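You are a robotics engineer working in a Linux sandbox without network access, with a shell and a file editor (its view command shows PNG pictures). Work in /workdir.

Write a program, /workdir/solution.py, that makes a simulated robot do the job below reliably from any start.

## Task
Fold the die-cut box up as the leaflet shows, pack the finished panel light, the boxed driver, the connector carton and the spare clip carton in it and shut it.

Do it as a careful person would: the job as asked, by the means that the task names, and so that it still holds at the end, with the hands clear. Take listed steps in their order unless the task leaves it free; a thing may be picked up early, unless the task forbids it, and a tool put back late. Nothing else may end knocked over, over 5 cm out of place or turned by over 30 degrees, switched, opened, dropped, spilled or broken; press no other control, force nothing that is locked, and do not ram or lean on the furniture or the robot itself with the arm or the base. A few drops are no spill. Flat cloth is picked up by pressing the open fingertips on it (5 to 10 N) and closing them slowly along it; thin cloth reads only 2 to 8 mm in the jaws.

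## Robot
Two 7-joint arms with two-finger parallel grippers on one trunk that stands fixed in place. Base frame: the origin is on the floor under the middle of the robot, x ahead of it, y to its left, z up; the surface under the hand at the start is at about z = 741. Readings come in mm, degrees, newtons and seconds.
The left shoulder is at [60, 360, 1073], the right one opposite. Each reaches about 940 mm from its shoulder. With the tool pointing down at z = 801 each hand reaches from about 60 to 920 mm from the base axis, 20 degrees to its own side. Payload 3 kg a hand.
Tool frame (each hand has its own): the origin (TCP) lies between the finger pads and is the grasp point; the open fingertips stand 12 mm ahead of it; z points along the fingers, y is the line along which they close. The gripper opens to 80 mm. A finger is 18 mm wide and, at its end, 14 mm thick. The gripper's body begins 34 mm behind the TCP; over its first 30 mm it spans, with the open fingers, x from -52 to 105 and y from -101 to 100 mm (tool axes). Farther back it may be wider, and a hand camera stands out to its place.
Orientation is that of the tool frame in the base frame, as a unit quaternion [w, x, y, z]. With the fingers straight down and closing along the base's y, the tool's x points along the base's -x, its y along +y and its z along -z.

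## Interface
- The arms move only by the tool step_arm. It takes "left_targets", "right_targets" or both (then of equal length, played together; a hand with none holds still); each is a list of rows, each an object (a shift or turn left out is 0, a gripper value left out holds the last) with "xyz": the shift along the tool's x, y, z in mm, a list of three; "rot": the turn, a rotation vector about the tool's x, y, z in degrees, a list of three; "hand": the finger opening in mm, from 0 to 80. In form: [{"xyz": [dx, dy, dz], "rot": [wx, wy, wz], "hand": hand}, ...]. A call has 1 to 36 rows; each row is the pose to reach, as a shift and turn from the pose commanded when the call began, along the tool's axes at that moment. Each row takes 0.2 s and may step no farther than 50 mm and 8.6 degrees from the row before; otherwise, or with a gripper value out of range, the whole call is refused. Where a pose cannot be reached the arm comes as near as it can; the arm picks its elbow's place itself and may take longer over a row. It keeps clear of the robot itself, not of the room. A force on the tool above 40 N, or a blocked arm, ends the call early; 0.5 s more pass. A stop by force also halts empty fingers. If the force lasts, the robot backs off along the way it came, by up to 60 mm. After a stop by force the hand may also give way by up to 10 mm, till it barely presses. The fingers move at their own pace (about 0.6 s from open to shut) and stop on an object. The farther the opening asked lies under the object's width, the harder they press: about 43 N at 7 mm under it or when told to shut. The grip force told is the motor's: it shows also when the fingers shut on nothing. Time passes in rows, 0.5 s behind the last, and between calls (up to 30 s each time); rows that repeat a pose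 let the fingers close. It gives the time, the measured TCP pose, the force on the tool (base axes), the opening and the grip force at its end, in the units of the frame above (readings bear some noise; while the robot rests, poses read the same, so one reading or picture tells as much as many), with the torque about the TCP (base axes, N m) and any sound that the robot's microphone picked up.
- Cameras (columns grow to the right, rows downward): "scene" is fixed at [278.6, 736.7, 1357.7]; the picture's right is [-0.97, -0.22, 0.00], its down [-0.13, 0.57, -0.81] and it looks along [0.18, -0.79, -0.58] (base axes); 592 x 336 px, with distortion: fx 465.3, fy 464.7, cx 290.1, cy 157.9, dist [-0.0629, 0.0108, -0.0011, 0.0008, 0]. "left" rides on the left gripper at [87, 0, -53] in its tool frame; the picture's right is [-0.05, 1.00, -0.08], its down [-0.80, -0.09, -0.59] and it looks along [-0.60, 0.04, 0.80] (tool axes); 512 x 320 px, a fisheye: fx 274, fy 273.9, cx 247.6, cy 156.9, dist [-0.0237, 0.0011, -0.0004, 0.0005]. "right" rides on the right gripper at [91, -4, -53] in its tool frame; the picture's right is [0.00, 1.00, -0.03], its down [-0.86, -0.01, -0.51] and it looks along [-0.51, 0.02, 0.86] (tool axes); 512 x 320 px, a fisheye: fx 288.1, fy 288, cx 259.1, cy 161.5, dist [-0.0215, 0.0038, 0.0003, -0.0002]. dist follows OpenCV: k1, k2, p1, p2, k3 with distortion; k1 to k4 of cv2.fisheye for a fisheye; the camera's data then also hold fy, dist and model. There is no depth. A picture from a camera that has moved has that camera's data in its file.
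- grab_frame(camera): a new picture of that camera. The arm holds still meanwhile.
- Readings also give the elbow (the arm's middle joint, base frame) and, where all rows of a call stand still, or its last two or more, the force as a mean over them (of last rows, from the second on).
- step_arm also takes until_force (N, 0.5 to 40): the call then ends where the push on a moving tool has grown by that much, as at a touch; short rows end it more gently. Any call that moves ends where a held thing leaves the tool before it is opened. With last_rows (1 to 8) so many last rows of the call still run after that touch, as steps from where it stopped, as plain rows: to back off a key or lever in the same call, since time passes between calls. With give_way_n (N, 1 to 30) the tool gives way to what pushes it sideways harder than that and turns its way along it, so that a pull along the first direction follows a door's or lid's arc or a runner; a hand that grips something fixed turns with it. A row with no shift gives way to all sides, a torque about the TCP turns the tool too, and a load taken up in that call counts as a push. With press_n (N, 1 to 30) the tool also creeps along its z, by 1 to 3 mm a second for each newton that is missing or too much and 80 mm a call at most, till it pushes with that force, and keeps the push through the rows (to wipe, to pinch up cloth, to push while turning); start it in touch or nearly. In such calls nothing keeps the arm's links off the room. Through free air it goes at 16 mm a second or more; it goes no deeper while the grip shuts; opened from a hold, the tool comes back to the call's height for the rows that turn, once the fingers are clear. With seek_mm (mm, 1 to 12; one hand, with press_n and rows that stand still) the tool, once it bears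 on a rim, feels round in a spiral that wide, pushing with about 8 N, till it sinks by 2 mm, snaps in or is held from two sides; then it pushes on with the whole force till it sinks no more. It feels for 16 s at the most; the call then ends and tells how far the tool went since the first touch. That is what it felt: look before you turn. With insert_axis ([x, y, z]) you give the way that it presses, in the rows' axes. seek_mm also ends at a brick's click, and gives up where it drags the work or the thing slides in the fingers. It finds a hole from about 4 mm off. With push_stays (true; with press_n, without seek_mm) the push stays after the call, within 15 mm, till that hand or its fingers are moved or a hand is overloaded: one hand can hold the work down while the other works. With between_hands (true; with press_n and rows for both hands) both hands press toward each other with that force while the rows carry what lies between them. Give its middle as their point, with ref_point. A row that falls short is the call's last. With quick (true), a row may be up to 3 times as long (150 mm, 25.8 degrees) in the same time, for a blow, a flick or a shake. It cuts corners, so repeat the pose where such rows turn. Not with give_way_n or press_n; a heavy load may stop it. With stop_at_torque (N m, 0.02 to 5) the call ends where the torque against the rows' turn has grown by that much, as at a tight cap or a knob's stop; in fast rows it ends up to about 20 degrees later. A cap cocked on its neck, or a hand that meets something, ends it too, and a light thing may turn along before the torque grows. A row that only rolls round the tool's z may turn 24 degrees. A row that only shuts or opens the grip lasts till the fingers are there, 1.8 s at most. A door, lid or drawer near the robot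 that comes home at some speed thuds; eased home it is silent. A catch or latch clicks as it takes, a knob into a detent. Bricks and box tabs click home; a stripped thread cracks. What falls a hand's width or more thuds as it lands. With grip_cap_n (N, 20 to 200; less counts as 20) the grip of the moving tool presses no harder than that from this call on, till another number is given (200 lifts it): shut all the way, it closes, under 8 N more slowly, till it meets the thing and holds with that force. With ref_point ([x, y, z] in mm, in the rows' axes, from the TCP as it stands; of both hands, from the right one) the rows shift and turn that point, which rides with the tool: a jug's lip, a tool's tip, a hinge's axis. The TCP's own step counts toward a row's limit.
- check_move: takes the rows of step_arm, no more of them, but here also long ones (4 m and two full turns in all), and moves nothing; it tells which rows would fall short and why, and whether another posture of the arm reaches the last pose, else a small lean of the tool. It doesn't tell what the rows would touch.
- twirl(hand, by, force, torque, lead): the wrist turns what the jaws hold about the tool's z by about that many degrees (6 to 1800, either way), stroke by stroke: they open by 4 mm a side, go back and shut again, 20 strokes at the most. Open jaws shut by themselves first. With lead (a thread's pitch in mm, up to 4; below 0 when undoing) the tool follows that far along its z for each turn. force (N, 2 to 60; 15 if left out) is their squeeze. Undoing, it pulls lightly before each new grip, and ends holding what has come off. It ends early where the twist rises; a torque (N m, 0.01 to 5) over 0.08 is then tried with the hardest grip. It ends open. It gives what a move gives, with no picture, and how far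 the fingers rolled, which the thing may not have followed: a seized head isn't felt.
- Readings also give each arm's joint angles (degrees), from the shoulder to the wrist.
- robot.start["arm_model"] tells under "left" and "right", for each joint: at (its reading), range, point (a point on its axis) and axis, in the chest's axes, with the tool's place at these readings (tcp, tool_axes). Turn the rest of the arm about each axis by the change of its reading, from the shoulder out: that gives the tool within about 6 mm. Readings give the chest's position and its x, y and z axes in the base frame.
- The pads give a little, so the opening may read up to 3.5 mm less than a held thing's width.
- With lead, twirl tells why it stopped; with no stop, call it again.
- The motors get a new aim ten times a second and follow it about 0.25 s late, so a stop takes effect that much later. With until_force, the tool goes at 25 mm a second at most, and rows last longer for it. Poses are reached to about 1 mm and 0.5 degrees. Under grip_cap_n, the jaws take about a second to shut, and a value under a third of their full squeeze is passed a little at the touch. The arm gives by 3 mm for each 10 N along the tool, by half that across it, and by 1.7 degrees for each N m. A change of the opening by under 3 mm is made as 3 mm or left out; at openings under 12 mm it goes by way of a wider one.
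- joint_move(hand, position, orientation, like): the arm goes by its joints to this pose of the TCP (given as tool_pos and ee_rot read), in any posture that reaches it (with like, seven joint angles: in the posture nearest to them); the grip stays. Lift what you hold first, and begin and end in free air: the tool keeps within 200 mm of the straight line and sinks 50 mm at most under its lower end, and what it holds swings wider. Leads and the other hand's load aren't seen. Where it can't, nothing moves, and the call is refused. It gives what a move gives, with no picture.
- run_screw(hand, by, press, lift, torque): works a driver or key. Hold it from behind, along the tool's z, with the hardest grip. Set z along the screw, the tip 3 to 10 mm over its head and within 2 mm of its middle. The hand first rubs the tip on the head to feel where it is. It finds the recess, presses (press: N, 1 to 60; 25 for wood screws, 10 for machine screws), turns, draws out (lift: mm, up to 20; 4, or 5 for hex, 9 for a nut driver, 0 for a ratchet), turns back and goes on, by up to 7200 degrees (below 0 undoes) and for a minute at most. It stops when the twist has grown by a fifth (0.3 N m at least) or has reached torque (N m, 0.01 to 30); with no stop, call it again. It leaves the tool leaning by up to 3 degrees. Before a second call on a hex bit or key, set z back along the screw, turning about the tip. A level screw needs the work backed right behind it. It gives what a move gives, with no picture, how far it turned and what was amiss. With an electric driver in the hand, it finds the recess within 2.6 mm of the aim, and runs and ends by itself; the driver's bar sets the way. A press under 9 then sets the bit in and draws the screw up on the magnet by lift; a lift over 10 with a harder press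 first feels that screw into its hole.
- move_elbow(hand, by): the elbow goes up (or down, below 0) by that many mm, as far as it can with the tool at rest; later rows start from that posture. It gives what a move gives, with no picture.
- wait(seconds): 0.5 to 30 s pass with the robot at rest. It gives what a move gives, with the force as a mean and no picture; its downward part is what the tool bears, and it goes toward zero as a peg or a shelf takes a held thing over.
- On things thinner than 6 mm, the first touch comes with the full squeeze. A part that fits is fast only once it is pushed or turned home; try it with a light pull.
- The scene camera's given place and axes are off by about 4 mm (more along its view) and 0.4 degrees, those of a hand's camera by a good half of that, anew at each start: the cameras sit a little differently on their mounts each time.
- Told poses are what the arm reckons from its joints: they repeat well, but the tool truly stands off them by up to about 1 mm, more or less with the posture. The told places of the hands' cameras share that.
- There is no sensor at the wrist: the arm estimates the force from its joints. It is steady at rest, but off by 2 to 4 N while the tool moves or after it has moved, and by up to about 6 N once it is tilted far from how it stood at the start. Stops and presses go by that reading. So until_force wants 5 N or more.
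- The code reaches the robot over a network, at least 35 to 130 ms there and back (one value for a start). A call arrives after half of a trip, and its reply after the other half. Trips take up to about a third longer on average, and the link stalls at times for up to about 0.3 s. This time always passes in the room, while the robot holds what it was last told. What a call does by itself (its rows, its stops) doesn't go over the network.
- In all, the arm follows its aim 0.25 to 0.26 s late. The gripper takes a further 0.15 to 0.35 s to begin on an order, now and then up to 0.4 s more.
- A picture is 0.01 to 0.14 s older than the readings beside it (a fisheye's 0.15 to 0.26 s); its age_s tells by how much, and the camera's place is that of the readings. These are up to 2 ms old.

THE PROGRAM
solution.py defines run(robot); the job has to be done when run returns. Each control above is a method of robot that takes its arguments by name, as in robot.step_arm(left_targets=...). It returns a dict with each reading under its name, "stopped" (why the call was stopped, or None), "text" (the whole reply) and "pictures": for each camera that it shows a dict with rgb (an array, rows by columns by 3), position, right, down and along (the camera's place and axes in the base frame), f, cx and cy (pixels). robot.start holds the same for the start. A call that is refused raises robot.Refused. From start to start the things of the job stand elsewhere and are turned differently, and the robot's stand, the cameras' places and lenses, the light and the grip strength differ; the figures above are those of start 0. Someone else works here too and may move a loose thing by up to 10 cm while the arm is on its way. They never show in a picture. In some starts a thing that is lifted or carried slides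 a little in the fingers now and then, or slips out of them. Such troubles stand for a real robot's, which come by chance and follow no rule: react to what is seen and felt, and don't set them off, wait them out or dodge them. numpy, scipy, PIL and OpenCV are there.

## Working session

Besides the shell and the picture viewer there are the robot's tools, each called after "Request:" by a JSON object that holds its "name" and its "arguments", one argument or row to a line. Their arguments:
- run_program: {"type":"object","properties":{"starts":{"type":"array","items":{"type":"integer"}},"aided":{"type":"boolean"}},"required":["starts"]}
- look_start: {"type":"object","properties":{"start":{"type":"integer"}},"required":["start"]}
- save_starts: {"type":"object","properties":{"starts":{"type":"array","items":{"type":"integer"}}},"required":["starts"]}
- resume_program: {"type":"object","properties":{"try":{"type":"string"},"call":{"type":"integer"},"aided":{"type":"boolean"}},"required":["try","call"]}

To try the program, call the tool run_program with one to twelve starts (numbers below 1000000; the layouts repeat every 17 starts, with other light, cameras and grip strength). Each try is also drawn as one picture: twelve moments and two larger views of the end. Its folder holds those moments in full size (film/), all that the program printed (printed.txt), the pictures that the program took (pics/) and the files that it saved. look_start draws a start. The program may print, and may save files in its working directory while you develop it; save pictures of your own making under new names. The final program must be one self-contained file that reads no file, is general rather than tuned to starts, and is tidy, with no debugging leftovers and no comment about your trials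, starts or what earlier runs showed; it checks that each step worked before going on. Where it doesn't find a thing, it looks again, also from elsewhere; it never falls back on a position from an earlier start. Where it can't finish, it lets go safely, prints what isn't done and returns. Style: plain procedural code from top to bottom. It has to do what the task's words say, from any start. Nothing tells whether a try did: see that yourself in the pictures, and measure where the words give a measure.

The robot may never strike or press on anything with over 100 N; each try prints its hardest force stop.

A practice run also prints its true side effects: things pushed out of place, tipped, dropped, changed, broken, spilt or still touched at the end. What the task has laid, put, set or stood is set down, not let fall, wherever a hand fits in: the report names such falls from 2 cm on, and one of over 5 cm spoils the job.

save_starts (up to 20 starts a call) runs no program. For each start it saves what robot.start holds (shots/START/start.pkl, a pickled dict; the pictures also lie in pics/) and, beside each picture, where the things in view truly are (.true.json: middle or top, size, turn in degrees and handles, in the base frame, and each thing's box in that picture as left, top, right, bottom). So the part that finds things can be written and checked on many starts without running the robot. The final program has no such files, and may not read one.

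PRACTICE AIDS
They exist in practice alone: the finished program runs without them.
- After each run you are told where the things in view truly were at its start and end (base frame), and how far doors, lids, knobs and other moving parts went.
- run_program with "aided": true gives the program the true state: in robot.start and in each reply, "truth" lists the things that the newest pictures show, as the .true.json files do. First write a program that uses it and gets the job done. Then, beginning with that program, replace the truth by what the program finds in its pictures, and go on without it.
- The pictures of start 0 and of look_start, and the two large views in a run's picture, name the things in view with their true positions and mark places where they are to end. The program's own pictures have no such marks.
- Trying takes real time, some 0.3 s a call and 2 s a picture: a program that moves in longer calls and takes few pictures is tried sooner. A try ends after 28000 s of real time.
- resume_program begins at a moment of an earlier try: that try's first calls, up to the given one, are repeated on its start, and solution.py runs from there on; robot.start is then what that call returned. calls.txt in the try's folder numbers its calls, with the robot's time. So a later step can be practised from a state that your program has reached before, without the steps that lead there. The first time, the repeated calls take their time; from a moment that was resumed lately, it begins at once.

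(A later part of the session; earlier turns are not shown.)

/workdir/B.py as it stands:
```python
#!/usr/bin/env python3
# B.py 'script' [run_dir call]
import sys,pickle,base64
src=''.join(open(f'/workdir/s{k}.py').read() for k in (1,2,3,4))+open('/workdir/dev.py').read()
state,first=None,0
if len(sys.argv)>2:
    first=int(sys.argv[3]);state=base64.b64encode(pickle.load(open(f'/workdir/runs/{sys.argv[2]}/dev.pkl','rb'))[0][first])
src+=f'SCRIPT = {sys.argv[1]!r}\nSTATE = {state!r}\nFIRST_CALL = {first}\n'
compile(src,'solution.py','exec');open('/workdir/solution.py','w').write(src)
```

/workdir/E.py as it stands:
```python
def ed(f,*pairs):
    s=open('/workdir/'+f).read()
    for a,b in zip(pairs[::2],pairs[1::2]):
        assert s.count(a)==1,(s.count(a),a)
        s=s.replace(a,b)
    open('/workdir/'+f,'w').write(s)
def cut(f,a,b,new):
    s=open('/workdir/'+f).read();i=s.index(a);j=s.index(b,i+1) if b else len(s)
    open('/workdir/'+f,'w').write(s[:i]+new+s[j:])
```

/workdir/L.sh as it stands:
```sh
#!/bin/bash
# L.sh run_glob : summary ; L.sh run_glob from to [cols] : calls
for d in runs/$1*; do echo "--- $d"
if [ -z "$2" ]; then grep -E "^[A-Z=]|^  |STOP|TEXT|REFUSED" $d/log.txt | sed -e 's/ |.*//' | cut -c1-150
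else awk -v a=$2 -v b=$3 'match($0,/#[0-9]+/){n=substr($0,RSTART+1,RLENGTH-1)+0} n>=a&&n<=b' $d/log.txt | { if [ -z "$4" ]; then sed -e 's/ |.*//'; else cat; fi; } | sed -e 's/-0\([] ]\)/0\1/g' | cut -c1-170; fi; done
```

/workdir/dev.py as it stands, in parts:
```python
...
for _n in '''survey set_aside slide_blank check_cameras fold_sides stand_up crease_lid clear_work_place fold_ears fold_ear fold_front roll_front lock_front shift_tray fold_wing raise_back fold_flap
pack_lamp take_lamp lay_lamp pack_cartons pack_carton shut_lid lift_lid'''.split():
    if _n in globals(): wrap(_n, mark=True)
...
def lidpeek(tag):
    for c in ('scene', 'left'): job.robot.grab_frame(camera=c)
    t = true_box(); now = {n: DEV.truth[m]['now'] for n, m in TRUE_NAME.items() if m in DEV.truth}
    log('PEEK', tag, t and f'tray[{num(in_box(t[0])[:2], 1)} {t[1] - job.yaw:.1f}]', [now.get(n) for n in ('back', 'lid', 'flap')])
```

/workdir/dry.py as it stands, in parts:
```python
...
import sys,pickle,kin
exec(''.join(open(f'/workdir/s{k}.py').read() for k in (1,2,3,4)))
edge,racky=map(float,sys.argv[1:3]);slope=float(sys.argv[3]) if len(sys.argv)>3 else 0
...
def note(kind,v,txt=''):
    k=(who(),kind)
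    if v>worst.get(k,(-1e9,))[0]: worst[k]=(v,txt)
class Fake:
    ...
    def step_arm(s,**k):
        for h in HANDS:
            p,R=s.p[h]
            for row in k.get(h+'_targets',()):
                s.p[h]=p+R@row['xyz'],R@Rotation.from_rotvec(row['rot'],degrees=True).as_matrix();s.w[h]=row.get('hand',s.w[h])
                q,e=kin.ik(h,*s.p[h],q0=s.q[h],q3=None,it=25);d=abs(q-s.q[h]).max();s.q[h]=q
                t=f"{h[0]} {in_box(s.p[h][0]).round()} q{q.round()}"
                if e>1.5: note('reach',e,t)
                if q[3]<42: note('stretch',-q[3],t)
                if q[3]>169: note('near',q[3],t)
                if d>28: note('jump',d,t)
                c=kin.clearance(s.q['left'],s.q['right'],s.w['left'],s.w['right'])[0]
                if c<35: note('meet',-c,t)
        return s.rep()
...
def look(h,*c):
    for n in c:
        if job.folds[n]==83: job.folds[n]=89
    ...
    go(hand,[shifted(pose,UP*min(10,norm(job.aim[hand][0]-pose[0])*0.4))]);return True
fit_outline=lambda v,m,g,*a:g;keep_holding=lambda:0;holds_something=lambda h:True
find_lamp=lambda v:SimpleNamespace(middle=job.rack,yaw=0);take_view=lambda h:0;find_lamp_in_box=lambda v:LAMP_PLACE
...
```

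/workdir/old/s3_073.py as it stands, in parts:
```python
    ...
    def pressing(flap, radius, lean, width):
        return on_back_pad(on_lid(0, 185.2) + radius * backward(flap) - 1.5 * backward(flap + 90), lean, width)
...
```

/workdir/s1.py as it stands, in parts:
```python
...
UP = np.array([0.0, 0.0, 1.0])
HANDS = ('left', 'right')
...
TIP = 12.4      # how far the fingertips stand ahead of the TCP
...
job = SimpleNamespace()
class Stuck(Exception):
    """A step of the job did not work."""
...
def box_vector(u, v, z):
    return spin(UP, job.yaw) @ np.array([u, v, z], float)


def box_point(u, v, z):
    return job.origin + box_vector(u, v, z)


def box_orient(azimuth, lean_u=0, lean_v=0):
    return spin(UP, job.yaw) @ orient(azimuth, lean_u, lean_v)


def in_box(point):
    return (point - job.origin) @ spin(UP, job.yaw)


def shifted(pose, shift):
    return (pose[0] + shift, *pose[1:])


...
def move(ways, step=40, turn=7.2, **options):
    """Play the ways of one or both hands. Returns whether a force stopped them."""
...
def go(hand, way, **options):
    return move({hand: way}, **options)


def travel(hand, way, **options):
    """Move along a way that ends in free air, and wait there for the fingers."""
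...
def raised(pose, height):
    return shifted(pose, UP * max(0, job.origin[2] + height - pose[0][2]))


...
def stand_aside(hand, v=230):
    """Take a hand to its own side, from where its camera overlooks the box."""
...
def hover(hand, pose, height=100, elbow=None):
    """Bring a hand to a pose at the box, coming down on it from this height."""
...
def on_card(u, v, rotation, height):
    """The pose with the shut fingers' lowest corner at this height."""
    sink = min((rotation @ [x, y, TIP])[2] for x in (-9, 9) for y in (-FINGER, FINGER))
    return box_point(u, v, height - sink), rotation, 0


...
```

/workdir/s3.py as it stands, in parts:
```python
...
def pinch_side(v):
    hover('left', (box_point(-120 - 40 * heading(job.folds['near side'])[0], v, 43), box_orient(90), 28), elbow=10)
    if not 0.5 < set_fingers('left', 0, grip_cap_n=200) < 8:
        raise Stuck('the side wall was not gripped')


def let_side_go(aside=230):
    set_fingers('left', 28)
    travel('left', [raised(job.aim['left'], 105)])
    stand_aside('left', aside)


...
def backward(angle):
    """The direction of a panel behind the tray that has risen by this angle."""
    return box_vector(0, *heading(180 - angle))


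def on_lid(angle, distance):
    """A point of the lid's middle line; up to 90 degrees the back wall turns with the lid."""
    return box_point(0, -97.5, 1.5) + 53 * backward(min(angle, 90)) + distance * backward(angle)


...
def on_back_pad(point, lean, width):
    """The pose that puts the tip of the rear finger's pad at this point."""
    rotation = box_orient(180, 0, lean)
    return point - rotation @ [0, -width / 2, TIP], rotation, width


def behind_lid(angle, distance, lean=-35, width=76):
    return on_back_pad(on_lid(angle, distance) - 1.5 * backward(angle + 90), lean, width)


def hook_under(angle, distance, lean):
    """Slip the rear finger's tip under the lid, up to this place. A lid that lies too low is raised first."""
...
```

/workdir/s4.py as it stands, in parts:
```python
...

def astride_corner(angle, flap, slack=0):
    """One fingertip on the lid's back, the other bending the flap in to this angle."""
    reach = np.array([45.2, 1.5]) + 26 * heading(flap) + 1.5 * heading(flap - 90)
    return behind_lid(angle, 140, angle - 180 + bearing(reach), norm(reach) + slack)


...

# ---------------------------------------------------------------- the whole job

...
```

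```bash
cd /workdir && cp s4.py old/s4_astride.py && cat > /tmp/e3.py <<'EOF'
import sys; sys.path.insert(0,'/workdir')
from E import *
cut('s4.py','def astride_corner','# ---------------------------------------------------------------- the whole job','''def behind_box(angle):
    """The rear finger backs the back wall while the front finger holds the lid down at this angle."""
    return on_back_pad(box_point(0, -100, 36), angle - 194, 76)


def on_flap(angle, flap, depth=27):
    """The edge of the shut fingers on the outside of the flap."""
    rotation = box_orient(90, 0, 15)
    point = on_lid(angle, 185.2) + depth * backward(angle + flap) + 1.5 * backward(angle + flap - 90)
    return point - rotation @ [-9, 0, TIP], rotation, 0


def lift_lid():
    """Hook the lid at its end, leaning far enough for the palm to clear the flap, and swing it past upright."""
    stand_aside('right', 400)
    look(HANDS, 'back', 'flap')
    pinch_side(70)
    hook_under(9, 177.5, -58)
    go('right', [behind_lid(angle, np.interp(angle, (12, 35, 90), (177, 172, 160)), np.interp(angle, (45, 90), (-58, -35)))
                 for angle in np.linspace(10, 112, 32)], grip_cap_n=200)
    let_side_go()


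def lower_lid():
    """Bring the lid down until its wings are in, and slide the hand back over it."""
    way = [behind_lid(angle, 160, lean) for angle, lean in np.linspace((112, -35), (135, -49), 5)]
    way += [behind_lid(146, 125, -38), behind_lid(156, 90, -28), on_back_pad(box_point(0, -110, 58), -20, 76),
            shifted(behind_box(158), box_vector(0, -5, 0)), behind_box(160)]
    if go('right', way, until_force=14):
        raise Stuck('the wings do not go in')


def tuck_flap(flap):
    """Bend the flap in to this angle, lead it inside the front wall and press the lid. Returns whether it is home."""
    hover('left', on_flap(160, 0), 155, 0)
    go('left', [on_flap(160, angle) for angle in np.linspace(10, flap, 11)], step=5)
    last = on_flap(173, 98, 11)
    move({'left': [on_flap(164, flap), on_flap(168, flap), last], 'right': [behind_box(angle) for angle in (164, 168, 173)]},
         step=2, turn=1)
    upright = box_orient(90)
    travel('left', [shifted(last, box_vector(0, 10, 4)), (box_point(0, 110, 112), upright), (box_point(0, 70, 105), upright)], step=8)
    go('left', [(box_point(0, 70, 60), upright)], step=2, until_force=10)
    go('left', [job.aim['left']] * 10, press_n=12)
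    home = in_box(job.aim['left'][0])[2] - TIP < 57.5
    travel('left', [raised(job.aim['left'], 130)], step=8)
    stand_aside('left')
    return home


def shut_lid():
    lift_lid()
    lower_lid()
    for flap in (106, 114, 120):
        if tuck_flap(flap):
            break
        travel('right', [behind_box(160)], turn=2)
    else:
        raise Stuck('the flap does not go in')
    travel('right', [shifted(job.aim['right'], box_vector(0, -60, 50))], step=8)
    stand_aside('right')
    job.folds.update(back=88, lid=91, flap=89)
    look(HANDS, 'lid')
    if job.folds['lid'] < 88:
        raise Stuck('the lid does not stay down')


''')
ed('dev.py',"shut_lid lift_lid'''","shut_lid lower_lid tuck_flap'''")
ed('dry.py',"keep_holding=lambda:0;","_tf=tuck_flap;tuck_flap=lambda f:_tf(f) or 1;keep_holding=lambda:0;")
EOF
python3 /tmp/e3.py && for a in "290 491" "485 352 -0.1" "440 195" "330 247 0.1"; do python3 dry.py $a & done | grep "shut\|Err\|==" | cut -c1-200; wait
./B.py "
_m=move
def move(ways,*a,**k):
    r=_m(ways,*a,**k)
    f=sys._getframe(1)
    while f.f_code.co_name in ('go','travel'): f=f.f_back
    if f.f_code.co_name in ('lower_lid','tuck_flap','shut_lid'): lidpeek(f.f_code.co_name)
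    return r
shut_lid()" 077_start8 628
```

```text
== ['485', '352', '-0.1'] [614. -40.  -9.] [610.   0.  -6.] [648.  90.  -9.] [620.   0.   0.]
meet -10 tuck_flap<<lambda><shut_lid l [ 0 70 91] q[ 36 34 -9 109 8 38 -68]
meet 3 stand_aside<tuck_flap<<lambda><shut_lid l [ 0 70 130] q[ 37 29 -10 109 7 42 -67]
== ['290', '491'] [430. -40.  -9.] [460.   0.  -6.] [450  90  -9] [470.   0.   0.]
meet 4 tuck_flap<<lambda><shut_lid l [ 0 70 74] q[ 40 20 -4 136 4 23 -57]
meet 23 stand_aside<tuck_flap<<lambda><shut_lid l [ 0 70 130] q[ 41 12 -5 137 2 31 -56]
== ['440', '195'] [ 565. -115.   -9.] [ 565. -150.   -6.] [586.  30.  -9.] [ 575. -105.    0.]
meet 4 tuck_flap<<lambda><shut_lid l [ 0 70 74] q[ 46 38 -9 104 9 39 -58]
meet 21 stand_aside<tuck_flap<<lambda><shut_lid l [ 0 70 130] q[ 47 32 -10 105 8 44 -57]
== ['330', '247', '0.1'] [463.7 -63.   -9. ] [490.2 -98.   -6. ] [463.2  82.   -9. ] [500. -53.   0.]
meet 4 tuck_flap<<lambda><shut_lid l [ 0 70 74] q[ 41 26 -2 125 2 29 -54]
meet 23 stand_aside<tuck_flap<<lambda><shut_lid l [ 0 70 130] q[ 41 19 -3 126 2 35 -53]
```

```bash
cd /workdir && cat > /tmp/e4.py <<'EOF'
import sys; sys.path.insert(0,'/workdir')
from E import *
ed('s4.py',"""    upright = box_orient(90)
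    travel('left', [shifted(last, box_vector(0, 10, 4)), (box_point(0, 110, 112), upright), (box_point(0, 70, 105), upright)], step=8)
    go('left', [(box_point(0, 70, 60), upright)], step=2, until_force=10)
    go('left', [job.aim['left']] * 10, press_n=12)
    home = in_box(job.aim['left'][0])[2] - TIP < 57.5
""","""    pressing = on_card(0, 76, box_orient(90, 0, 20), 56)
    travel('left', [shifted(last, box_vector(0, 10, 4)), shifted(pressing, box_vector(0, 35, 40)), shifted(pressing, 35 * UP)], step=8)
    go('left', [shifted(pressing, -8 * UP)], step=2, until_force=10)
    go('left', [job.aim['left']] * 10, press_n=12)
    home = job.aim['left'][0][2] < pressing[0][2] + 1.5
""")
EOF
python3 /tmp/e4.py && for a in "290 491" "485 352 -0.1" "440 195" "330 247 0.1"; do python3 dry.py $a & done | grep "shut\|Err" | cut -c1-200; wait
./B.py "
_m=move
def move(ways,*a,**k):
    r=_m(ways,*a,**k)
    f=sys._getframe(1)
    while f.f_code.co_name in ('go','travel'): f=f.f_back
    if f.f_code.co_name in ('lower_lid','tuck_flap','shut_lid'): lidpeek(f.f_code.co_name)
    return r
shut_lid()" 077_start8 628
```

```text
meet 17 tuck_flap<<lambda><shut_lid l [ 0 76 65] q[ 19 35 7 113 32 27 -94]
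meet 21 tuck_flap<<lambda><shut_lid l [ 0 76 67] q[ 18 27 19 131 34 14 -88]
meet 30 tuck_flap<<lambda><shut_lid l [ 0 76 71] q[ 29 36 7 112 31 24 -83]
meet 1 tuck_flap<<lambda><shut_lid l [ 0 76 67] q[ 17 22 19 139 48 13 -102]
meet 31 stand_aside<tuck_flap<<lambda><shut_lid l [ 0 76 130] q[ 19 11 15 142 41 21 -94]
```

Request:
{"name": "resume_program", "arguments": {
  "try": "077_start8",
  "call": 628,
  "aided": true
}}

```text
start 8: the program ran to its end; ended at 1371 s after 105 calls; force stops 0; side effects: pz box lid is still touched; picture: runs/080_start8/film.png
truly, at the start (base frame, mm): die-cut box middle [607.0, 23.0, 746.0], turned 169.0 degrees; finished panel light middle [624.0, 336.0, 833.0], turned 0.0 degrees; die-cut box inside top [606.0, 21.0, 747.0], turned 169.0 degrees; boxed driver middle [572.0, -496.0, 755.0], turned -91.0 degrees; connector carton middle [840.0, -404.0, 754.0], turned 8.0 degrees; spare clip carton middle [561.0, -387.0, 754.0], turned 99.0 degrees; die-cut box right front ear middle [486.0, 171.0, 746.0], turned to 0.0 degrees (shut 90.0, open 0.0); spring clip middle [551.0, 330.0, 833.0], turned to -0.0 degrees (shut 0.0, open 140.0); die-cut box right side middle [463.0, 50.0, 746.0], turned to 0.0 degrees (shut 90.0, open 0.0); die-cut box front wall middle [630.0, 145.0, 746.0], turned to -0.0 degrees (shut 90.0, open 0.0); die-cut box wall top middle [635.0, 175.0, 746.0], turned to -0.0 degrees (shut 90.0, open 0.0); die-cut box inner wall middle [641.0, 203.0, 746.0], turned to -0.0 degrees (shut 90.0, open 0.0); spring clip middle [696.0, 330.0, 833.0], turned to -0.0 degrees (shut 0.0, open 140.0); die-cut box right back ear middle [440.0, -71.0, 746.0], turned to 0.0 degrees (shut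 90.0, open 0.0); die-cut box back wall middle [584.0, -99.0, 746.0], turned to -0.0 degrees (shut 90.0, open 0.0); die-cut box lid flap middle [540.0, -329.0, 746.0], turned to 0.0 degrees (shut 90.0, open 0.0)
truly, at the end (base frame, mm): die-cut box middle [557.0, 2.0, 746.0], turned -180.0 degrees; finished panel light middle [584.0, -9.0, 765.0], turned -180.0 degrees; die-cut box inside top [557.0, 1.0, 747.0], turned -180.0 degrees; connector carton middle [471.0, 58.0, 757.0], turned 1.0 degrees; spare clip carton middle [471.0, 14.0, 757.0], turned 0.0 degrees; die-cut box back wall middle [558.0, -97.0, 773.0], turned to 85.7 degrees (shut 90.0, open 0.0); die-cut box lid middle [557.0, -12.0, 831.0], turned to 74.2 degrees (shut 90.0, open 0.0); die-cut box left lid wing middle [673.0, -1.0, 812.0], turned to 87.9 degrees (shut 90.0, open 0.0); die-cut box right lid wing middle [441.0, -3.0, 812.0], turned to 88.1 degrees (shut 90.0, open 0.0); die-cut box left side middle [677.0, 3.0, 773.0], turned to 89.2 degrees (shut 90.0, open 0.0); die-cut box right side middle [437.0, 2.0, 773.0], turned to 90.0 degrees (shut 90.0, open 0.0); die-cut box wall top middle [556.0, 97.0, 799.0], turned to 83.6 degrees (shut 90.0, open 0.0); die-cut box lid flap middle [556.0, 97.0, 861.0], turned to 23.3 degrees (shut 90.0, open 0.0); die-cut box front wall middle [556.0, 100.0, 773.0], turned to 89.5 degrees (shut 90.0, open 0.0); box leaflet middle [958.0, -111.0, 877.0], turned -101.0 degrees
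truly, parts that move: die-cut box right front ear turns from 90 (shut) to 0 (open) degrees: 0 at the start, 0 to 0 on the way, 0 at the end; spring clip turns from 0 (shut) to 140 (open) degrees: -0 at the start, -0 to -0 on the way, -0 at the end; die-cut box right side turns from 90 (shut) to 0 (open) degrees: 0 at the start, 0 to 90 on the way, 90 at the end; die-cut box front wall turns from 90 (shut) to 0 (open) degrees: -0 at the start, -0 to 89.6 on the way, 89.5 at the end; die-cut box wall top turns from 90 (shut) to 0 (open) degrees: -0 at the start, -0 to 83.6 on the way, 83.6 at the end; die-cut box inner wall turns from 90 (shut) to 0 (open) degrees: -0 at the start, -0 to 95.6 on the way, 95.6 at the end; spring clip turns from 0 (shut) to 140 (open) degrees: -0 at the start, -0 to -0 on the way, -0 at the end; die-cut box right back ear turns from 90 (shut) to 0 (open) degrees: 0 at the start, 0 to 91.5 on the way, 89.5 at the end
```

```bash
cd /workdir && ./L.sh 080 642 775 | cut -c1-140
```

```text
--- runs/080_start8
 #642 lift_lid r [1.2 -15.7 234.4] e[1 -1 -1] F[3 -1 3] w76.0/0.9 o[-1 2 0] 
 #643 let_side_ l [-120.6 69.1 42.5] e[0 -1 -1] F[0 0 -1] w27.7/0.2 o[3 -1 3] 
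 #644 let_side_ l [-120.4 69.4 103.9] e[0 0 -1] F[0 1 -1] w27.7/0.0 o[2 -1 2] 
 #645 stand_asi l [-120.3 134.3 125.4] e[0 -1 0] F[1 1 -1] w27.7/0.1 o[2 -1 2] 
 #646 stand_asi l [-120.6 155.3 204.5] e[0 0 0] F[1 1 -2] w27.7/0.0 o[1 0 2] 
 #647 stand_asi l [30.2 230.4 235.7] e[0 0 1] F[2 2 -1] w80.0/0.0 o[2 -1 2] 
== #647 lower_lid t=1272 real=84
 #648 lower_lid r [0.8 -76.6 67.3] e[1 -1 0] F[2 0 2] w76.0/0.0 o[2 1 -1] 
PEEK lower_lid tray[0.5 9.5 0.8] [90.5, 65.3, 56.9]
== #650 tuck_flap 106 t=1283 real=112
 #651 hover l [-0.7 112.5 154.9] e[-1 -1 0] F[1 0 -1] w0.0/23.9 o[1 1 3] 
 #652 set_elbow l [-0.9 112.5 155.3] e[0 0 0] F[1 1 0] w0.0/23.5 o[2 1 2] 
 #653 hover l [-0.0 113.4 137.5] e[0 0 -1] F[0 0 -1] w0.0/24.1 o[2 0 2] 
 #654 tuck_flap l [0.3 92.8 101.0] e[0 1 0] F[0 7 0] w0.0/24.5 o[2 -2 1] 
PEEK tuck_flap tray[0.3 -1.3 0.3] [86.6, 81.7, 61.3]
 #657 tuck_flap l [0.1 99.4 76.4] e[0 0 1] F[2 2 0] w0.0/24.2 o[1 -2 2] 
 #657 tuck_flap r [1.1 -69.3 59.5] e[1 0 -2] F[1 -2 2] w76.0/0.6 o[2 2 0] 
PEEK tuck_flap tray[-0.2 -1.2 0.1] [89.3, 86.9, 42.4]
 #660 tuck_flap l [0.4 75.9 105.4] e[0 0 0] F[1 2 0] w0.0/23.9 o[1 -1 3] 
PEEK tuck_flap tray[-0.2 -1.2 0.1] [89.4, 85.6, 44.4]
 #663 tuck_flap l [0.5 75.9 76.9] e[0 0 14] F[-1 3 3] w0.0/24.1 o[1 -2 2] touch
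PEEK tuck_flap tray[-0.2 -0.9 0.0] [89.0, 89.0, 20.0]
 #666 tuck_flap l [0.3 75.0 74.7] e[0 -1 -2] F[0 6 9] w0.0/23.7 o[1 -3 1] 
PEEK tuck_flap tray[-0.2 -1.2 0.1] [88.0, 90.6, 7.4]
 #669 tuck_flap l [-0.5 74.0 125.3] e[-1 -1 -5] F[0 1 -1] w0.0/23.6 o[1 -1 2] 
PEEK tuck_flap tray[-0.2 -0.9 0.0] [89.0, 86.0, 28.7]
 #672 stand_asi l [0.3 134.5 145.2] e[1 0 0] F[1 2 -1] w0.0/24.4 o[2 -2 1] 
 #673 stand_asi l [-0.9 155.8 204.9] e[0 1 0] F[1 1 0] w0.0/24.0 o[2 -2 1] 
 #674 stand_asi l [29.9 229.9 235.7] e[0 0 1] F[0 2 -1] w80.0/0.1 o[1 -1 2] 
 #675 shut_lid r [1.5 -76.1 66.6] e[2 -1 -1] F[1 1 3] w76.0/0.2 o[0 1 0] 
PEEK shut_lid tray[-0.2 0.6 -0.1] [85.8, 75.1, 28.8]
== #677 tuck_flap 114 t=1312 real=183
 #678 hover l [-0.6 112.6 155.3] e[-1 -1 0] F[1 1 0] w0.0/23.4 o[1 1 3] 
 #679 hover l [0.9 113.2 138.2] e[1 0 0] F[1 2 1] w0.0/23.5 o[1 0 3] 
 #680 tuck_flap l [0.5 91.6 101.1] e[1 4 1] F[1 10 3] w0.0/22.6 o[1 -7 1] 
PEEK tuck_flap tray[0.3 -4.3 0.2] [86.4, 79.8, 74.3]
 #683 tuck_flap l [-0.2 99.8 75.9] e[0 0 0] F[2 3 1] w0.0/23.1 o[2 -4 1] 
 #683 tuck_flap r [-0.5 -69.9 60.5] e[-1 -1 -1] F[2 -4 1] w76.4/2.1 o[2 3 1] 
PEEK tuck_flap tray[-1.4 -0.8 -0.6] [87.3, 88.6, 41.3]
 #686 tuck_flap l [-0.6 76.0 104.9] e[-1 0 -1] F[1 2 0] w0.0/22.8 o[2 -1 3] 
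PEEK tuck_flap tray[-1.6 -0.2 -0.3] [88.3, 85.9, 41.3]
 #689 tuck_flap l [0.4 76.1 76.2] e[0 0 13] F[0 2 4] w0.0/22.7 o[2 0 2] touch
PEEK tuck_flap tray[-1.6 -0.2 -0.3] [88.1, 90.2, 14.2]
 #692 tuck_flap l [0.3 75.4 74.2] e[0 -1 -2] F[-3 5 11] w0.0/23.0 o[2 -1 2] 
PEEK tuck_flap tray[-1.6 -0.2 -0.3] [87.5, 91.3, 3.0]
 #695 tuck_flap l [-0.7 74.3 125.8] e[-1 -1 -4] F[2 2 -1] w0.0/23.3 o[2 -1 2] 
PEEK tuck_flap tray[-1.6 -0.2 -0.3] [87.8, 86.6, 25.0]
 #698 stand_asi l [0.1 135.3 146.3] e[1 0 0] F[2 1 -1] w0.0/22.5 o[2 -1 2] 
 #699 stand_asi l [-1.1 155.1 204.2] e[0 0 -1] F[0 2 0] w0.0/23.3 o[1 -2 3] 
 #700 stand_asi l [30.5 230.0 236.1] e[1 0 1] F[1 0 -1] w80.0/0.1 o[1 -1 3] 
 #701 shut_lid r [-1.1 -75.4 67.1] e[-1 0 0] F[2 1 1] w76.0/0.2 o[1 0 -2] 
PEEK shut_lid tray[-1.9 1.3 -0.2] [85.8, 75.0, 25.1]
== #703 tuck_flap 120 t=1340 real=252
 #704 hover l [-0.4 113.6 154.3] e[0 0 -1] F[1 0 0] w0.0/21.6 o[3 1 0] 
 #705 set_elbow l [-0.3 112.8 154.3] e[0 -1 0] F[0 0 -1] w0.0/21.6 o[3 0 0] 
 #706 hover l [-0.0 113.5 138.2] e[0 0 0] F[1 1 0] w0.0/21.4 o[3 0 0] 
 #707 tuck_flap l [1.0 90.0 102.1] e[1 5 1] F[0 13 4] w0.0/21.4 o[2 -10 0] 
PEEK tuck_flap tray[-0.7 -4.9 -0.4] [86.4, 80.4, 73.5]
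 #710 tuck_flap l [-0.2 99.7 76.3] e[0 0 1] F[0 1 1] w0.0/21.7 o[2 1 1] 
 #710 tuck_flap r [-0.0 -69.1 61.3] e[0 0 0] F[2 1 1] w76.0/0.0 o[0 1 1] 
PEEK tuck_flap tray[-1.1 -0.6 -0.1] [88.9, 87.4, 35.2]
 #713 tuck_flap l [-0.1 76.5 105.9] e[0 1 0] F[1 1 -2] w0.0/21.6 o[2 1 3] 
PEEK tuck_flap tray[-1.1 -0.6 -0.1] [88.1, 85.4, 35.2]
 #716 tuck_flap l [-0.3 76.0 75.9] e[0 0 13] F[0 2 3] w0.0/21.7 o[3 0 1] touch
PEEK tuck_flap tray[-1.1 -0.6 -0.1] [87.9, 90.4, 13.4]
 #719 tuck_flap l [-0.3 75.6 74.1] e[0 0 -2] F[-3 5 10] w0.0/21.7 o[2 0 2] 
PEEK tuck_flap tray[-1.1 -0.6 -0.1] [87.5, 91.3, 1.9]
 #722 tuck_flap l [-0.8 74.4 126.4] e[-1 -1 -4] F[0 2 -1] w0.0/21.6 o[2 0 3] 
PEEK tuck_flap tray[-1.1 -0.6 -0.1] [87.6, 85.9, 23.2]
 #725 stand_asi l [-0.6 134.6 147.2] e[0 0 1] F[1 1 0] w0.0/21.3 o[2 0 3] 
 #726 stand_asi l [-0.6 155.6 204.3] e[0 1 -1] F[1 2 -1] w0.0/22.1 o[3 0 2] 
 #727 stand_asi l [31.0 230.1 234.1] e[1 0 -1] F[1 2 0] w79.6/0.1 o[2 0 3] 
 #728 shut_lid r [0.3 -76.4 67.9] e[0 -1 0] F[2 1 2] w76.0/0.6 o[1 2 0] 
PEEK shut_lid tray[-1.4 0.8 -0.3] [85.7, 74.2, 23.3]
FAIL Stuck('the flap does not go in') shut_lid:1494
LOOK #733 end [558 2 744 0.6] err[1.5 -0.8 0.5 0.3] fro=90 led=84 inn=96 bac=86 lid=74 fla=23 fs=89 fw=88 fbe=89 ns=90 nw=88 nbe=90 
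  end finished  [26 -11 20] yaw -181 tilt 180
  end boxed dri [-88 -54 14] yaw -90 tilt 0
  end connector [-87 57 12] yaw 0 tilt 0
  end spare cli [-87 13 12] yaw -1 tilt 0
```

```bash
cd /workdir && cat > /tmp/e5.py <<'EOF'
import sys; sys.path.insert(0,'/workdir')
from E import *
ed('s4.py',"""    hover('left', on_flap(160, 0), 155, 0)
    go('left', [on_flap(160, angle) for angle in np.linspace(10, flap, 11)], step=5)
""","""    job.folds.update(back=89, lid=68, flap=57)
    look(['left'], 'lid', 'flap')
    travel('right', [behind_box(158)], step=3, turn=2)
    hover('left', on_flap(160, 58, 38), 155, 0)
    go('left', [on_flap(160, flap, 24)], step=12)
""","""        travel('right', [behind_box(160)], turn=2)
""","""        travel('right', [behind_box(158)], turn=2)
""","box_vector(0, -5, 0)), behind_box(160)]","box_vector(0, -5, 0)), behind_box(158)]")
EOF
python3 /tmp/e5.py; cat > /tmp/scr.txt <<'EOF'
_m=move
def move(ways,*a,**k):
    r=_m(ways,*a,**k)
    f=sys._getframe(1)
    while f.f_code.co_name in ('go','travel'): f=f.f_back
    if f.f_code.co_name in ('lower_lid','tuck_flap','shut_lid','lift_lid') or (f.f_code.co_name=='hover' and job.folds['lid']): lidpeek(f.f_code.co_name)
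    return r
_t=tuck_flap
def tuck_flap(f):
    return _t(f) or 1/0
shut_lid()
EOF
./B.py "$(cat /tmp/scr.txt)" 077_start8 628
```

```text
(no output)
```

Request:
{"name": "resume_program", "arguments": {
  "try": "077_start8",
  "call": 628,
  "aided": true
}}

```text
start 8: the program ran to its end; ended at 1322 s after 70 calls; force stops 0; side effects: none; picture: runs/081_start8/film.png
truly, at the start (base frame, mm): die-cut box middle [607.0, 23.0, 746.0], turned 169.0 degrees; finished panel light middle [624.0, 336.0, 833.0], turned 0.0 degrees; die-cut box inside top [606.0, 21.0, 747.0], turned 169.0 degrees; boxed driver middle [572.0, -496.0, 755.0], turned -91.0 degrees; connector carton middle [840.0, -404.0, 754.0], turned 8.0 degrees; spare clip carton middle [561.0, -387.0, 754.0], turned 99.0 degrees; die-cut box right front ear middle [486.0, 171.0, 746.0], turned to 0.0 degrees (shut 90.0, open 0.0); spring clip middle [551.0, 330.0, 833.0], turned to -0.0 degrees (shut 0.0, open 140.0); die-cut box right side middle [463.0, 50.0, 746.0], turned to 0.0 degrees (shut 90.0, open 0.0); die-cut box front wall middle [630.0, 145.0, 746.0], turned to -0.0 degrees (shut 90.0, open 0.0); die-cut box wall top middle [635.0, 175.0, 746.0], turned to -0.0 degrees (shut 90.0, open 0.0); die-cut box inner wall middle [641.0, 203.0, 746.0], turned to -0.0 degrees (shut 90.0, open 0.0); spring clip middle [696.0, 330.0, 833.0], turned to -0.0 degrees (shut 0.0, open 140.0); die-cut box right back ear middle [440.0, -71.0, 746.0], turned to 0.0 degrees (shut 90.0, open 0.0); die-cut box back wall middle [584.0, -99.0, 746.0], turned to -0.0 degrees (shut 90.0, open 0.0); die-cut box lid flap middle [540.0, -329.0, 746.0], turned to 0.0 degrees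 (shut 90.0, open 0.0)
truly, at the end (base frame, mm): die-cut box wall top middle [557.0, 102.0, 799.0], turned to 83.6 degrees (shut 90.0, open 0.0); die-cut box front wall middle [557.0, 105.0, 773.0], turned to 89.5 degrees (shut 90.0, open 0.0); die-cut box back wall middle [560.0, -91.0, 773.0], turned to 87.7 degrees (shut 90.0, open 0.0); die-cut box inner wall middle [557.0, 98.0, 774.0], turned to 95.6 degrees (shut 90.0, open 0.0); die-cut box lid middle [559.0, 1.0, 796.0], turned to 94.3 degrees (shut 90.0, open 0.0); die-cut box left side middle [678.0, 9.0, 773.0], turned to 89.6 degrees (shut 90.0, open 0.0); die-cut box right side middle [439.0, 6.0, 773.0], turned to 90.0 degrees (shut 90.0, open 0.0); box leaflet middle [958.0, -111.0, 877.0], turned -101.0 degrees
truly, parts that move: die-cut box right front ear turns from 90 (shut) to 0 (open) degrees: 0 at the start, 0 to 0 on the way, 0 at the end; spring clip turns from 0 (shut) to 140 (open) degrees: -0 at the start, -0 to -0 on the way, -0 at the end; die-cut box right side turns from 90 (shut) to 0 (open) degrees: 0 at the start, 0 to 90 on the way, 90 at the end; die-cut box front wall turns from 90 (shut) to 0 (open) degrees: -0 at the start, -0 to 89.5 on the way, 89.5 at the end; die-cut box wall top turns from 90 (shut) to 0 (open) degrees: -0 at the start, -0 to 83.6 on the way, 83.6 at the end; die-cut box inner wall turns from 90 (shut) to 0 (open) degrees: -0 at the start, -0 to 95.6 on the way, 95.6 at the end; spring clip turns from 0 (shut) to 140 (open) degrees: -0 at the start, -0 to -0 on the way, -0 at the end; die-cut box right back ear turns from 90 (shut) to 0 (open) degrees: 0 at the start, 0 to 91.5 on the way, 89.5 at the end
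```

```bash
cd /workdir && ./L.sh 081 642 775 | cut -c1-140 | grep -v "stand_asi\|let_side"
```

```text
--- runs/081_start8
 #642 lift_lid r [0.5 -14.6 235.3] e[1 0 0] F[2 -1 4] w76.0/0.7 o[0 1 -1] 
PEEK lift_lid tray[-1.1 0.8 0.1] [90.5, 21.1, 57.1]
== #649 lower_lid t=1271 real=84
 #650 lower_lid r [0.9 -77.0 68.4] e[1 0 0] F[2 -1 4] w76.0/0.2 o[1 1 0] 
PEEK lower_lid tray[-0.8 5.2 0.2] [90.5, 65.2, 56.9]
== #652 tuck_flap 106 t=1282 real=108
LOOK #654 l 0.95 [560 7 744 1.1] err[2.0 -0.0 0.5 0.2] led=84 inn=96 bac=90 lid=65(68) fla=57(52) fs=89 fw=88 fbe=90 ns=90 nw=88 nbe=92 
 #655 tuck_flap r [0.9 -77.5 67.9] e[1 -1 0] F[2 0 5] w76.0/0.7 o[1 1 0] 
PEEK tuck_flap tray[-1.2 1.0 -0.1] [90.5, 66.4, 56.9]
 #658 hover l [0.5 117.9 154.2] e[1 -1 -1] F[1 1 0] w0.0/23.8 o[2 -2 4] 
PEEK hover tray[-1.2 1.2 -0.2] [90.5, 66.5, 56.9]
 #661 set_elbow l [1.3 118.1 154.3] e[1 0 0] F[1 1 -1] w0.0/24.6 o[1 -1 4] 
 #662 hover l [-1.5 119.4 105.0] e[-1 0 0] F[0 1 1] w0.0/24.3 o[1 0 2] 
PEEK hover tray[-1.4 1.1 -0.0] [90.5, 68.7, 62.1]
 #665 tuck_flap l [0.5 91.7 104.0] e[0 0 0] F[0 6 -1] w0.0/23.9 o[0 -1 3] 
PEEK tuck_flap tray[-1.2 0.4 -0.2] [85.5, 73.1, 96.3]
 #668 tuck_flap l [0.6 98.4 76.3] e[1 -1 1] F[2 3 0] w0.0/24.1 o[1 -3 6] 
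 #668 tuck_flap r [0.1 -68.5 62.1] e[0 0 1] F[1 -3 6] w76.0/0.5 o[2 3 0] 
PEEK tuck_flap tray[-1.2 0.7 -0.3] [87.3, 86.0, 91.4]
 #671 tuck_flap l [0.6 76.3 106.1] e[1 0 0] F[2 2 0] w0.0/24.4 o[1 -2 5] 
PEEK tuck_flap tray[-1.2 0.7 -0.3] [87.1, 86.3, 91.1]
 #674 tuck_flap l [-0.0 75.9 64.1] e[0 0 1] F[-1 1 5] w0.0/23.6 o[1 -1 2] 
PEEK tuck_flap tray[-1.2 0.7 -0.3] [87.7, 94.3, 85.5]
 #677 tuck_flap l [0.1 75.7 64.0] e[0 0 1] F[-3 4 11] w0.0/24.1 o[1 -1 2] 
PEEK tuck_flap tray[-1.2 0.7 -0.3] [87.7, 94.4, 85.4]
 #680 tuck_flap l [-0.9 74.2 125.5] e[-1 -1 -4] F[1 2 -1] w0.0/24.3 o[1 -1 2] 
PEEK tuck_flap tray[-0.9 0.7 -0.3] [87.7, 94.3, 85.5]
 #686 shut_lid r [-0.4 -128.1 110.6] e[0 1 -1] F[3 0 1] w76.0/0.0 o[1 1 1] 
PEEK shut_lid tray[-1.2 0.8 -0.3] [87.7, 94.3, 85.5]
LOOK #695 lr 0.83 [559 7 744 0.8] err[0.4 -0.2 0.5 0.0] fro=90 led=84 inn=96 bac=88 lid=94(94) fla=86 fs=90 fw=88 fbe=90 ns=90 nw=88 nbe=90 
DONE
LOOK #698 end [559 7 744 0.8] err[0.4 -0.2 0.5 0.0] fro=90 led=84 inn=96 bac=88 lid=94 fla=86 fs=90 fw=88 fbe=90 ns=90 nw=88 nbe=90 
  end finished  [26 -11 20] yaw -180 tilt 180
  end boxed dri [-87 -53 14] yaw -90 tilt 0
  end connector [-86 56 12] yaw 0 tilt 0
  end spare cli [-86 12 12] yaw 0 tilt 0
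```

```bash
cd /workdir && cat > /tmp/e6.py <<'EOF'
import sys; sys.path.insert(0,'/workdir')
from E import *
cut('s4.py',"""        raise Stuck('the wings do not go in')""",'# ---------------------------------------------------------------- the whole job','''        raise Stuck('the wings do not go in')
    job.folds.update(back=89, lid=68, flap=57)
    look(['left'], 'lid', 'flap')


def tuck_flap(flap):
    """Bend the flap in to this angle and lead it inside the front wall. Returns whether it went in."""
    travel('right', [behind_box(158)], step=3, turn=2)
    hover('left', on_flap(160, 58, 38), 155, 0)
    go('left', [on_flap(160, flap, 24)], step=12)
    last = on_flap(173, 98, 11)
    move({'left': [on_flap(164, flap), on_flap(168, flap), last], 'right': [behind_box(angle) for angle in (164, 168, 173)]},
         step=2, turn=1)
    travel('left', [shifted(last, box_vector(0, 12, 4))], step=8)
    stand_aside('left')
    job.folds.update(back=88, lid=85, flap=90)
    look(['left'], 'lid', 'flap')
    return job.folds['flap'] > 75


def press_lid():
    """Press the lid down until it is level with the walls. Returns whether it stays there."""
    level = on_card(0, 78, box_orient(90, 0, 20), 56)
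    hover('left', shifted(level, 35 * UP), 140, 0)
    go('left', [level], step=2, until_force=14)
    travel('left', [raised(job.aim['left'], 110)], step=8)
    travel('right', [shifted(job.aim['right'], box_vector(0, -60, 50))], step=8)
    for hand in HANDS:
        stand_aside(hand)
    job.folds.update(lid=92, flap=88)
    look(HANDS, 'lid')
    return job.folds['lid'] > 89.5


def shut_lid():
    lift_lid()
    lower_lid()
    if not any(tuck_flap(flap) for flap in (114, 114, 122)):
        raise Stuck('the flap does not go in')
    if not (press_lid() or job.folds['lid'] > 82 and press_lid()):
        raise Stuck('the lid does not stay down')


''')
ed('dry.py',"_tf=tuck_flap;tuck_flap=lambda f:_tf(f) or 1;","")
EOF
python3 /tmp/e6.py; for a in "290 491" "485 352 -0.1"; do python3 dry.py $a & done | grep "shut\|Err" | cut -c1-200; wait; ./B.py "rest()"
```

```text
meet 29 tuck_flap<<genexpr><shut_lid r [ 0 -69 61] q[ 24 36 2 112 39 28 -9]
meet 28 hover<press_lid<shut_lid l [ 0 78 106] q[ 21 30 4 115 32 31 -93]
meet 18 press_lid<shut_lid l [ 0 78 71] q[ 20 34 5 114 34 28 -95]
meet 19 tuck_flap<<genexpr><shut_lid r [ 0 -69 61] q[ 15 23 21 138 49 12 -14]
meet 15 hover<press_lid<shut_lid l [ 0 78 106] q[ 25 14 10 141 47 19 -99]
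meet 1 press_lid<shut_lid l [ 0 78 73] q[ 23 20 13 139 52 16 -105]
```

```bash
cd /workdir && cat > /tmp/e7.py <<'EOF'
import sys; sys.path.insert(0,'/workdir')
from E import *
cut('s4.py',"def press_lid",'# ---------------------------------------------------------------- the whole job','''def press_lid(angle):
    """Press the lid down to this angle and let it go. Returns whether it stays level with the walls."""
    go('right', [behind_box(172), behind_box(angle)], step=2, turn=1, until_force=20)
    travel('right', [shifted(behind_box(172), box_vector(0, -20, 10))], step=8)
    stand_aside('right')
    job.folds.update(lid=92, flap=88)
    look(HANDS, 'lid')
    return job.folds['lid'] > 90


def shut_lid():
    lift_lid()
    lower_lid()
    if not any(tuck_flap(flap) for flap in (114, 114, 122)):
        raise Stuck('the flap does not go in')
    for angle in (179.5, 181, 183):
        if press_lid(angle):
            return
        hover('right', shifted(behind_box(170), box_vector(0, -10, 0)), 130)
    raise Stuck('the lid does not stay down')


''')
ed('dry.py',"s.w['right'])[0]\n                if c<35: note('meet',-c,t)","s.w['right'])\n                if c[0]<35: note('meet',-c[0],str(c[1:])+t)")
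EOF
python3 /tmp/e7.py; for a in "290 491" "485 352 -0.1" "330 247 0.1"; do python3 dry.py $a & done | grep "shut\|Err" | cut -c1-200; wait; ./B.py "rest()"
```

```text
meet 19 tuck_flap<<genexpr><shut_lid (5, 5)r [ 0 -69 61] q[ 15 23 21 138 49 12 -14]
meet 29 tuck_flap<<genexpr><shut_lid (5, 5)r [ 0 -69 61] q[ 24 36 2 112 39 28 -9]
```

```bash
cd /workdir && sed -i "s/hover('left', on_flap(160, 58, 38), 155, 0)/hover('left', on_flap(160, 58, 38), 155, 20)/" s4.py; for a in "290 491" "485 352 -0.1" "330 247 0.1"; do python3 dry.py $a & done | grep "shut\|Err" | cut -c1-200; wait; ./B.py "rest()"
```

```text
meet 19 tuck_flap<<genexpr><shut_lid (5, 5)r [ 0 -69 61] q[ 15 23 21 138 49 12 -14]
```

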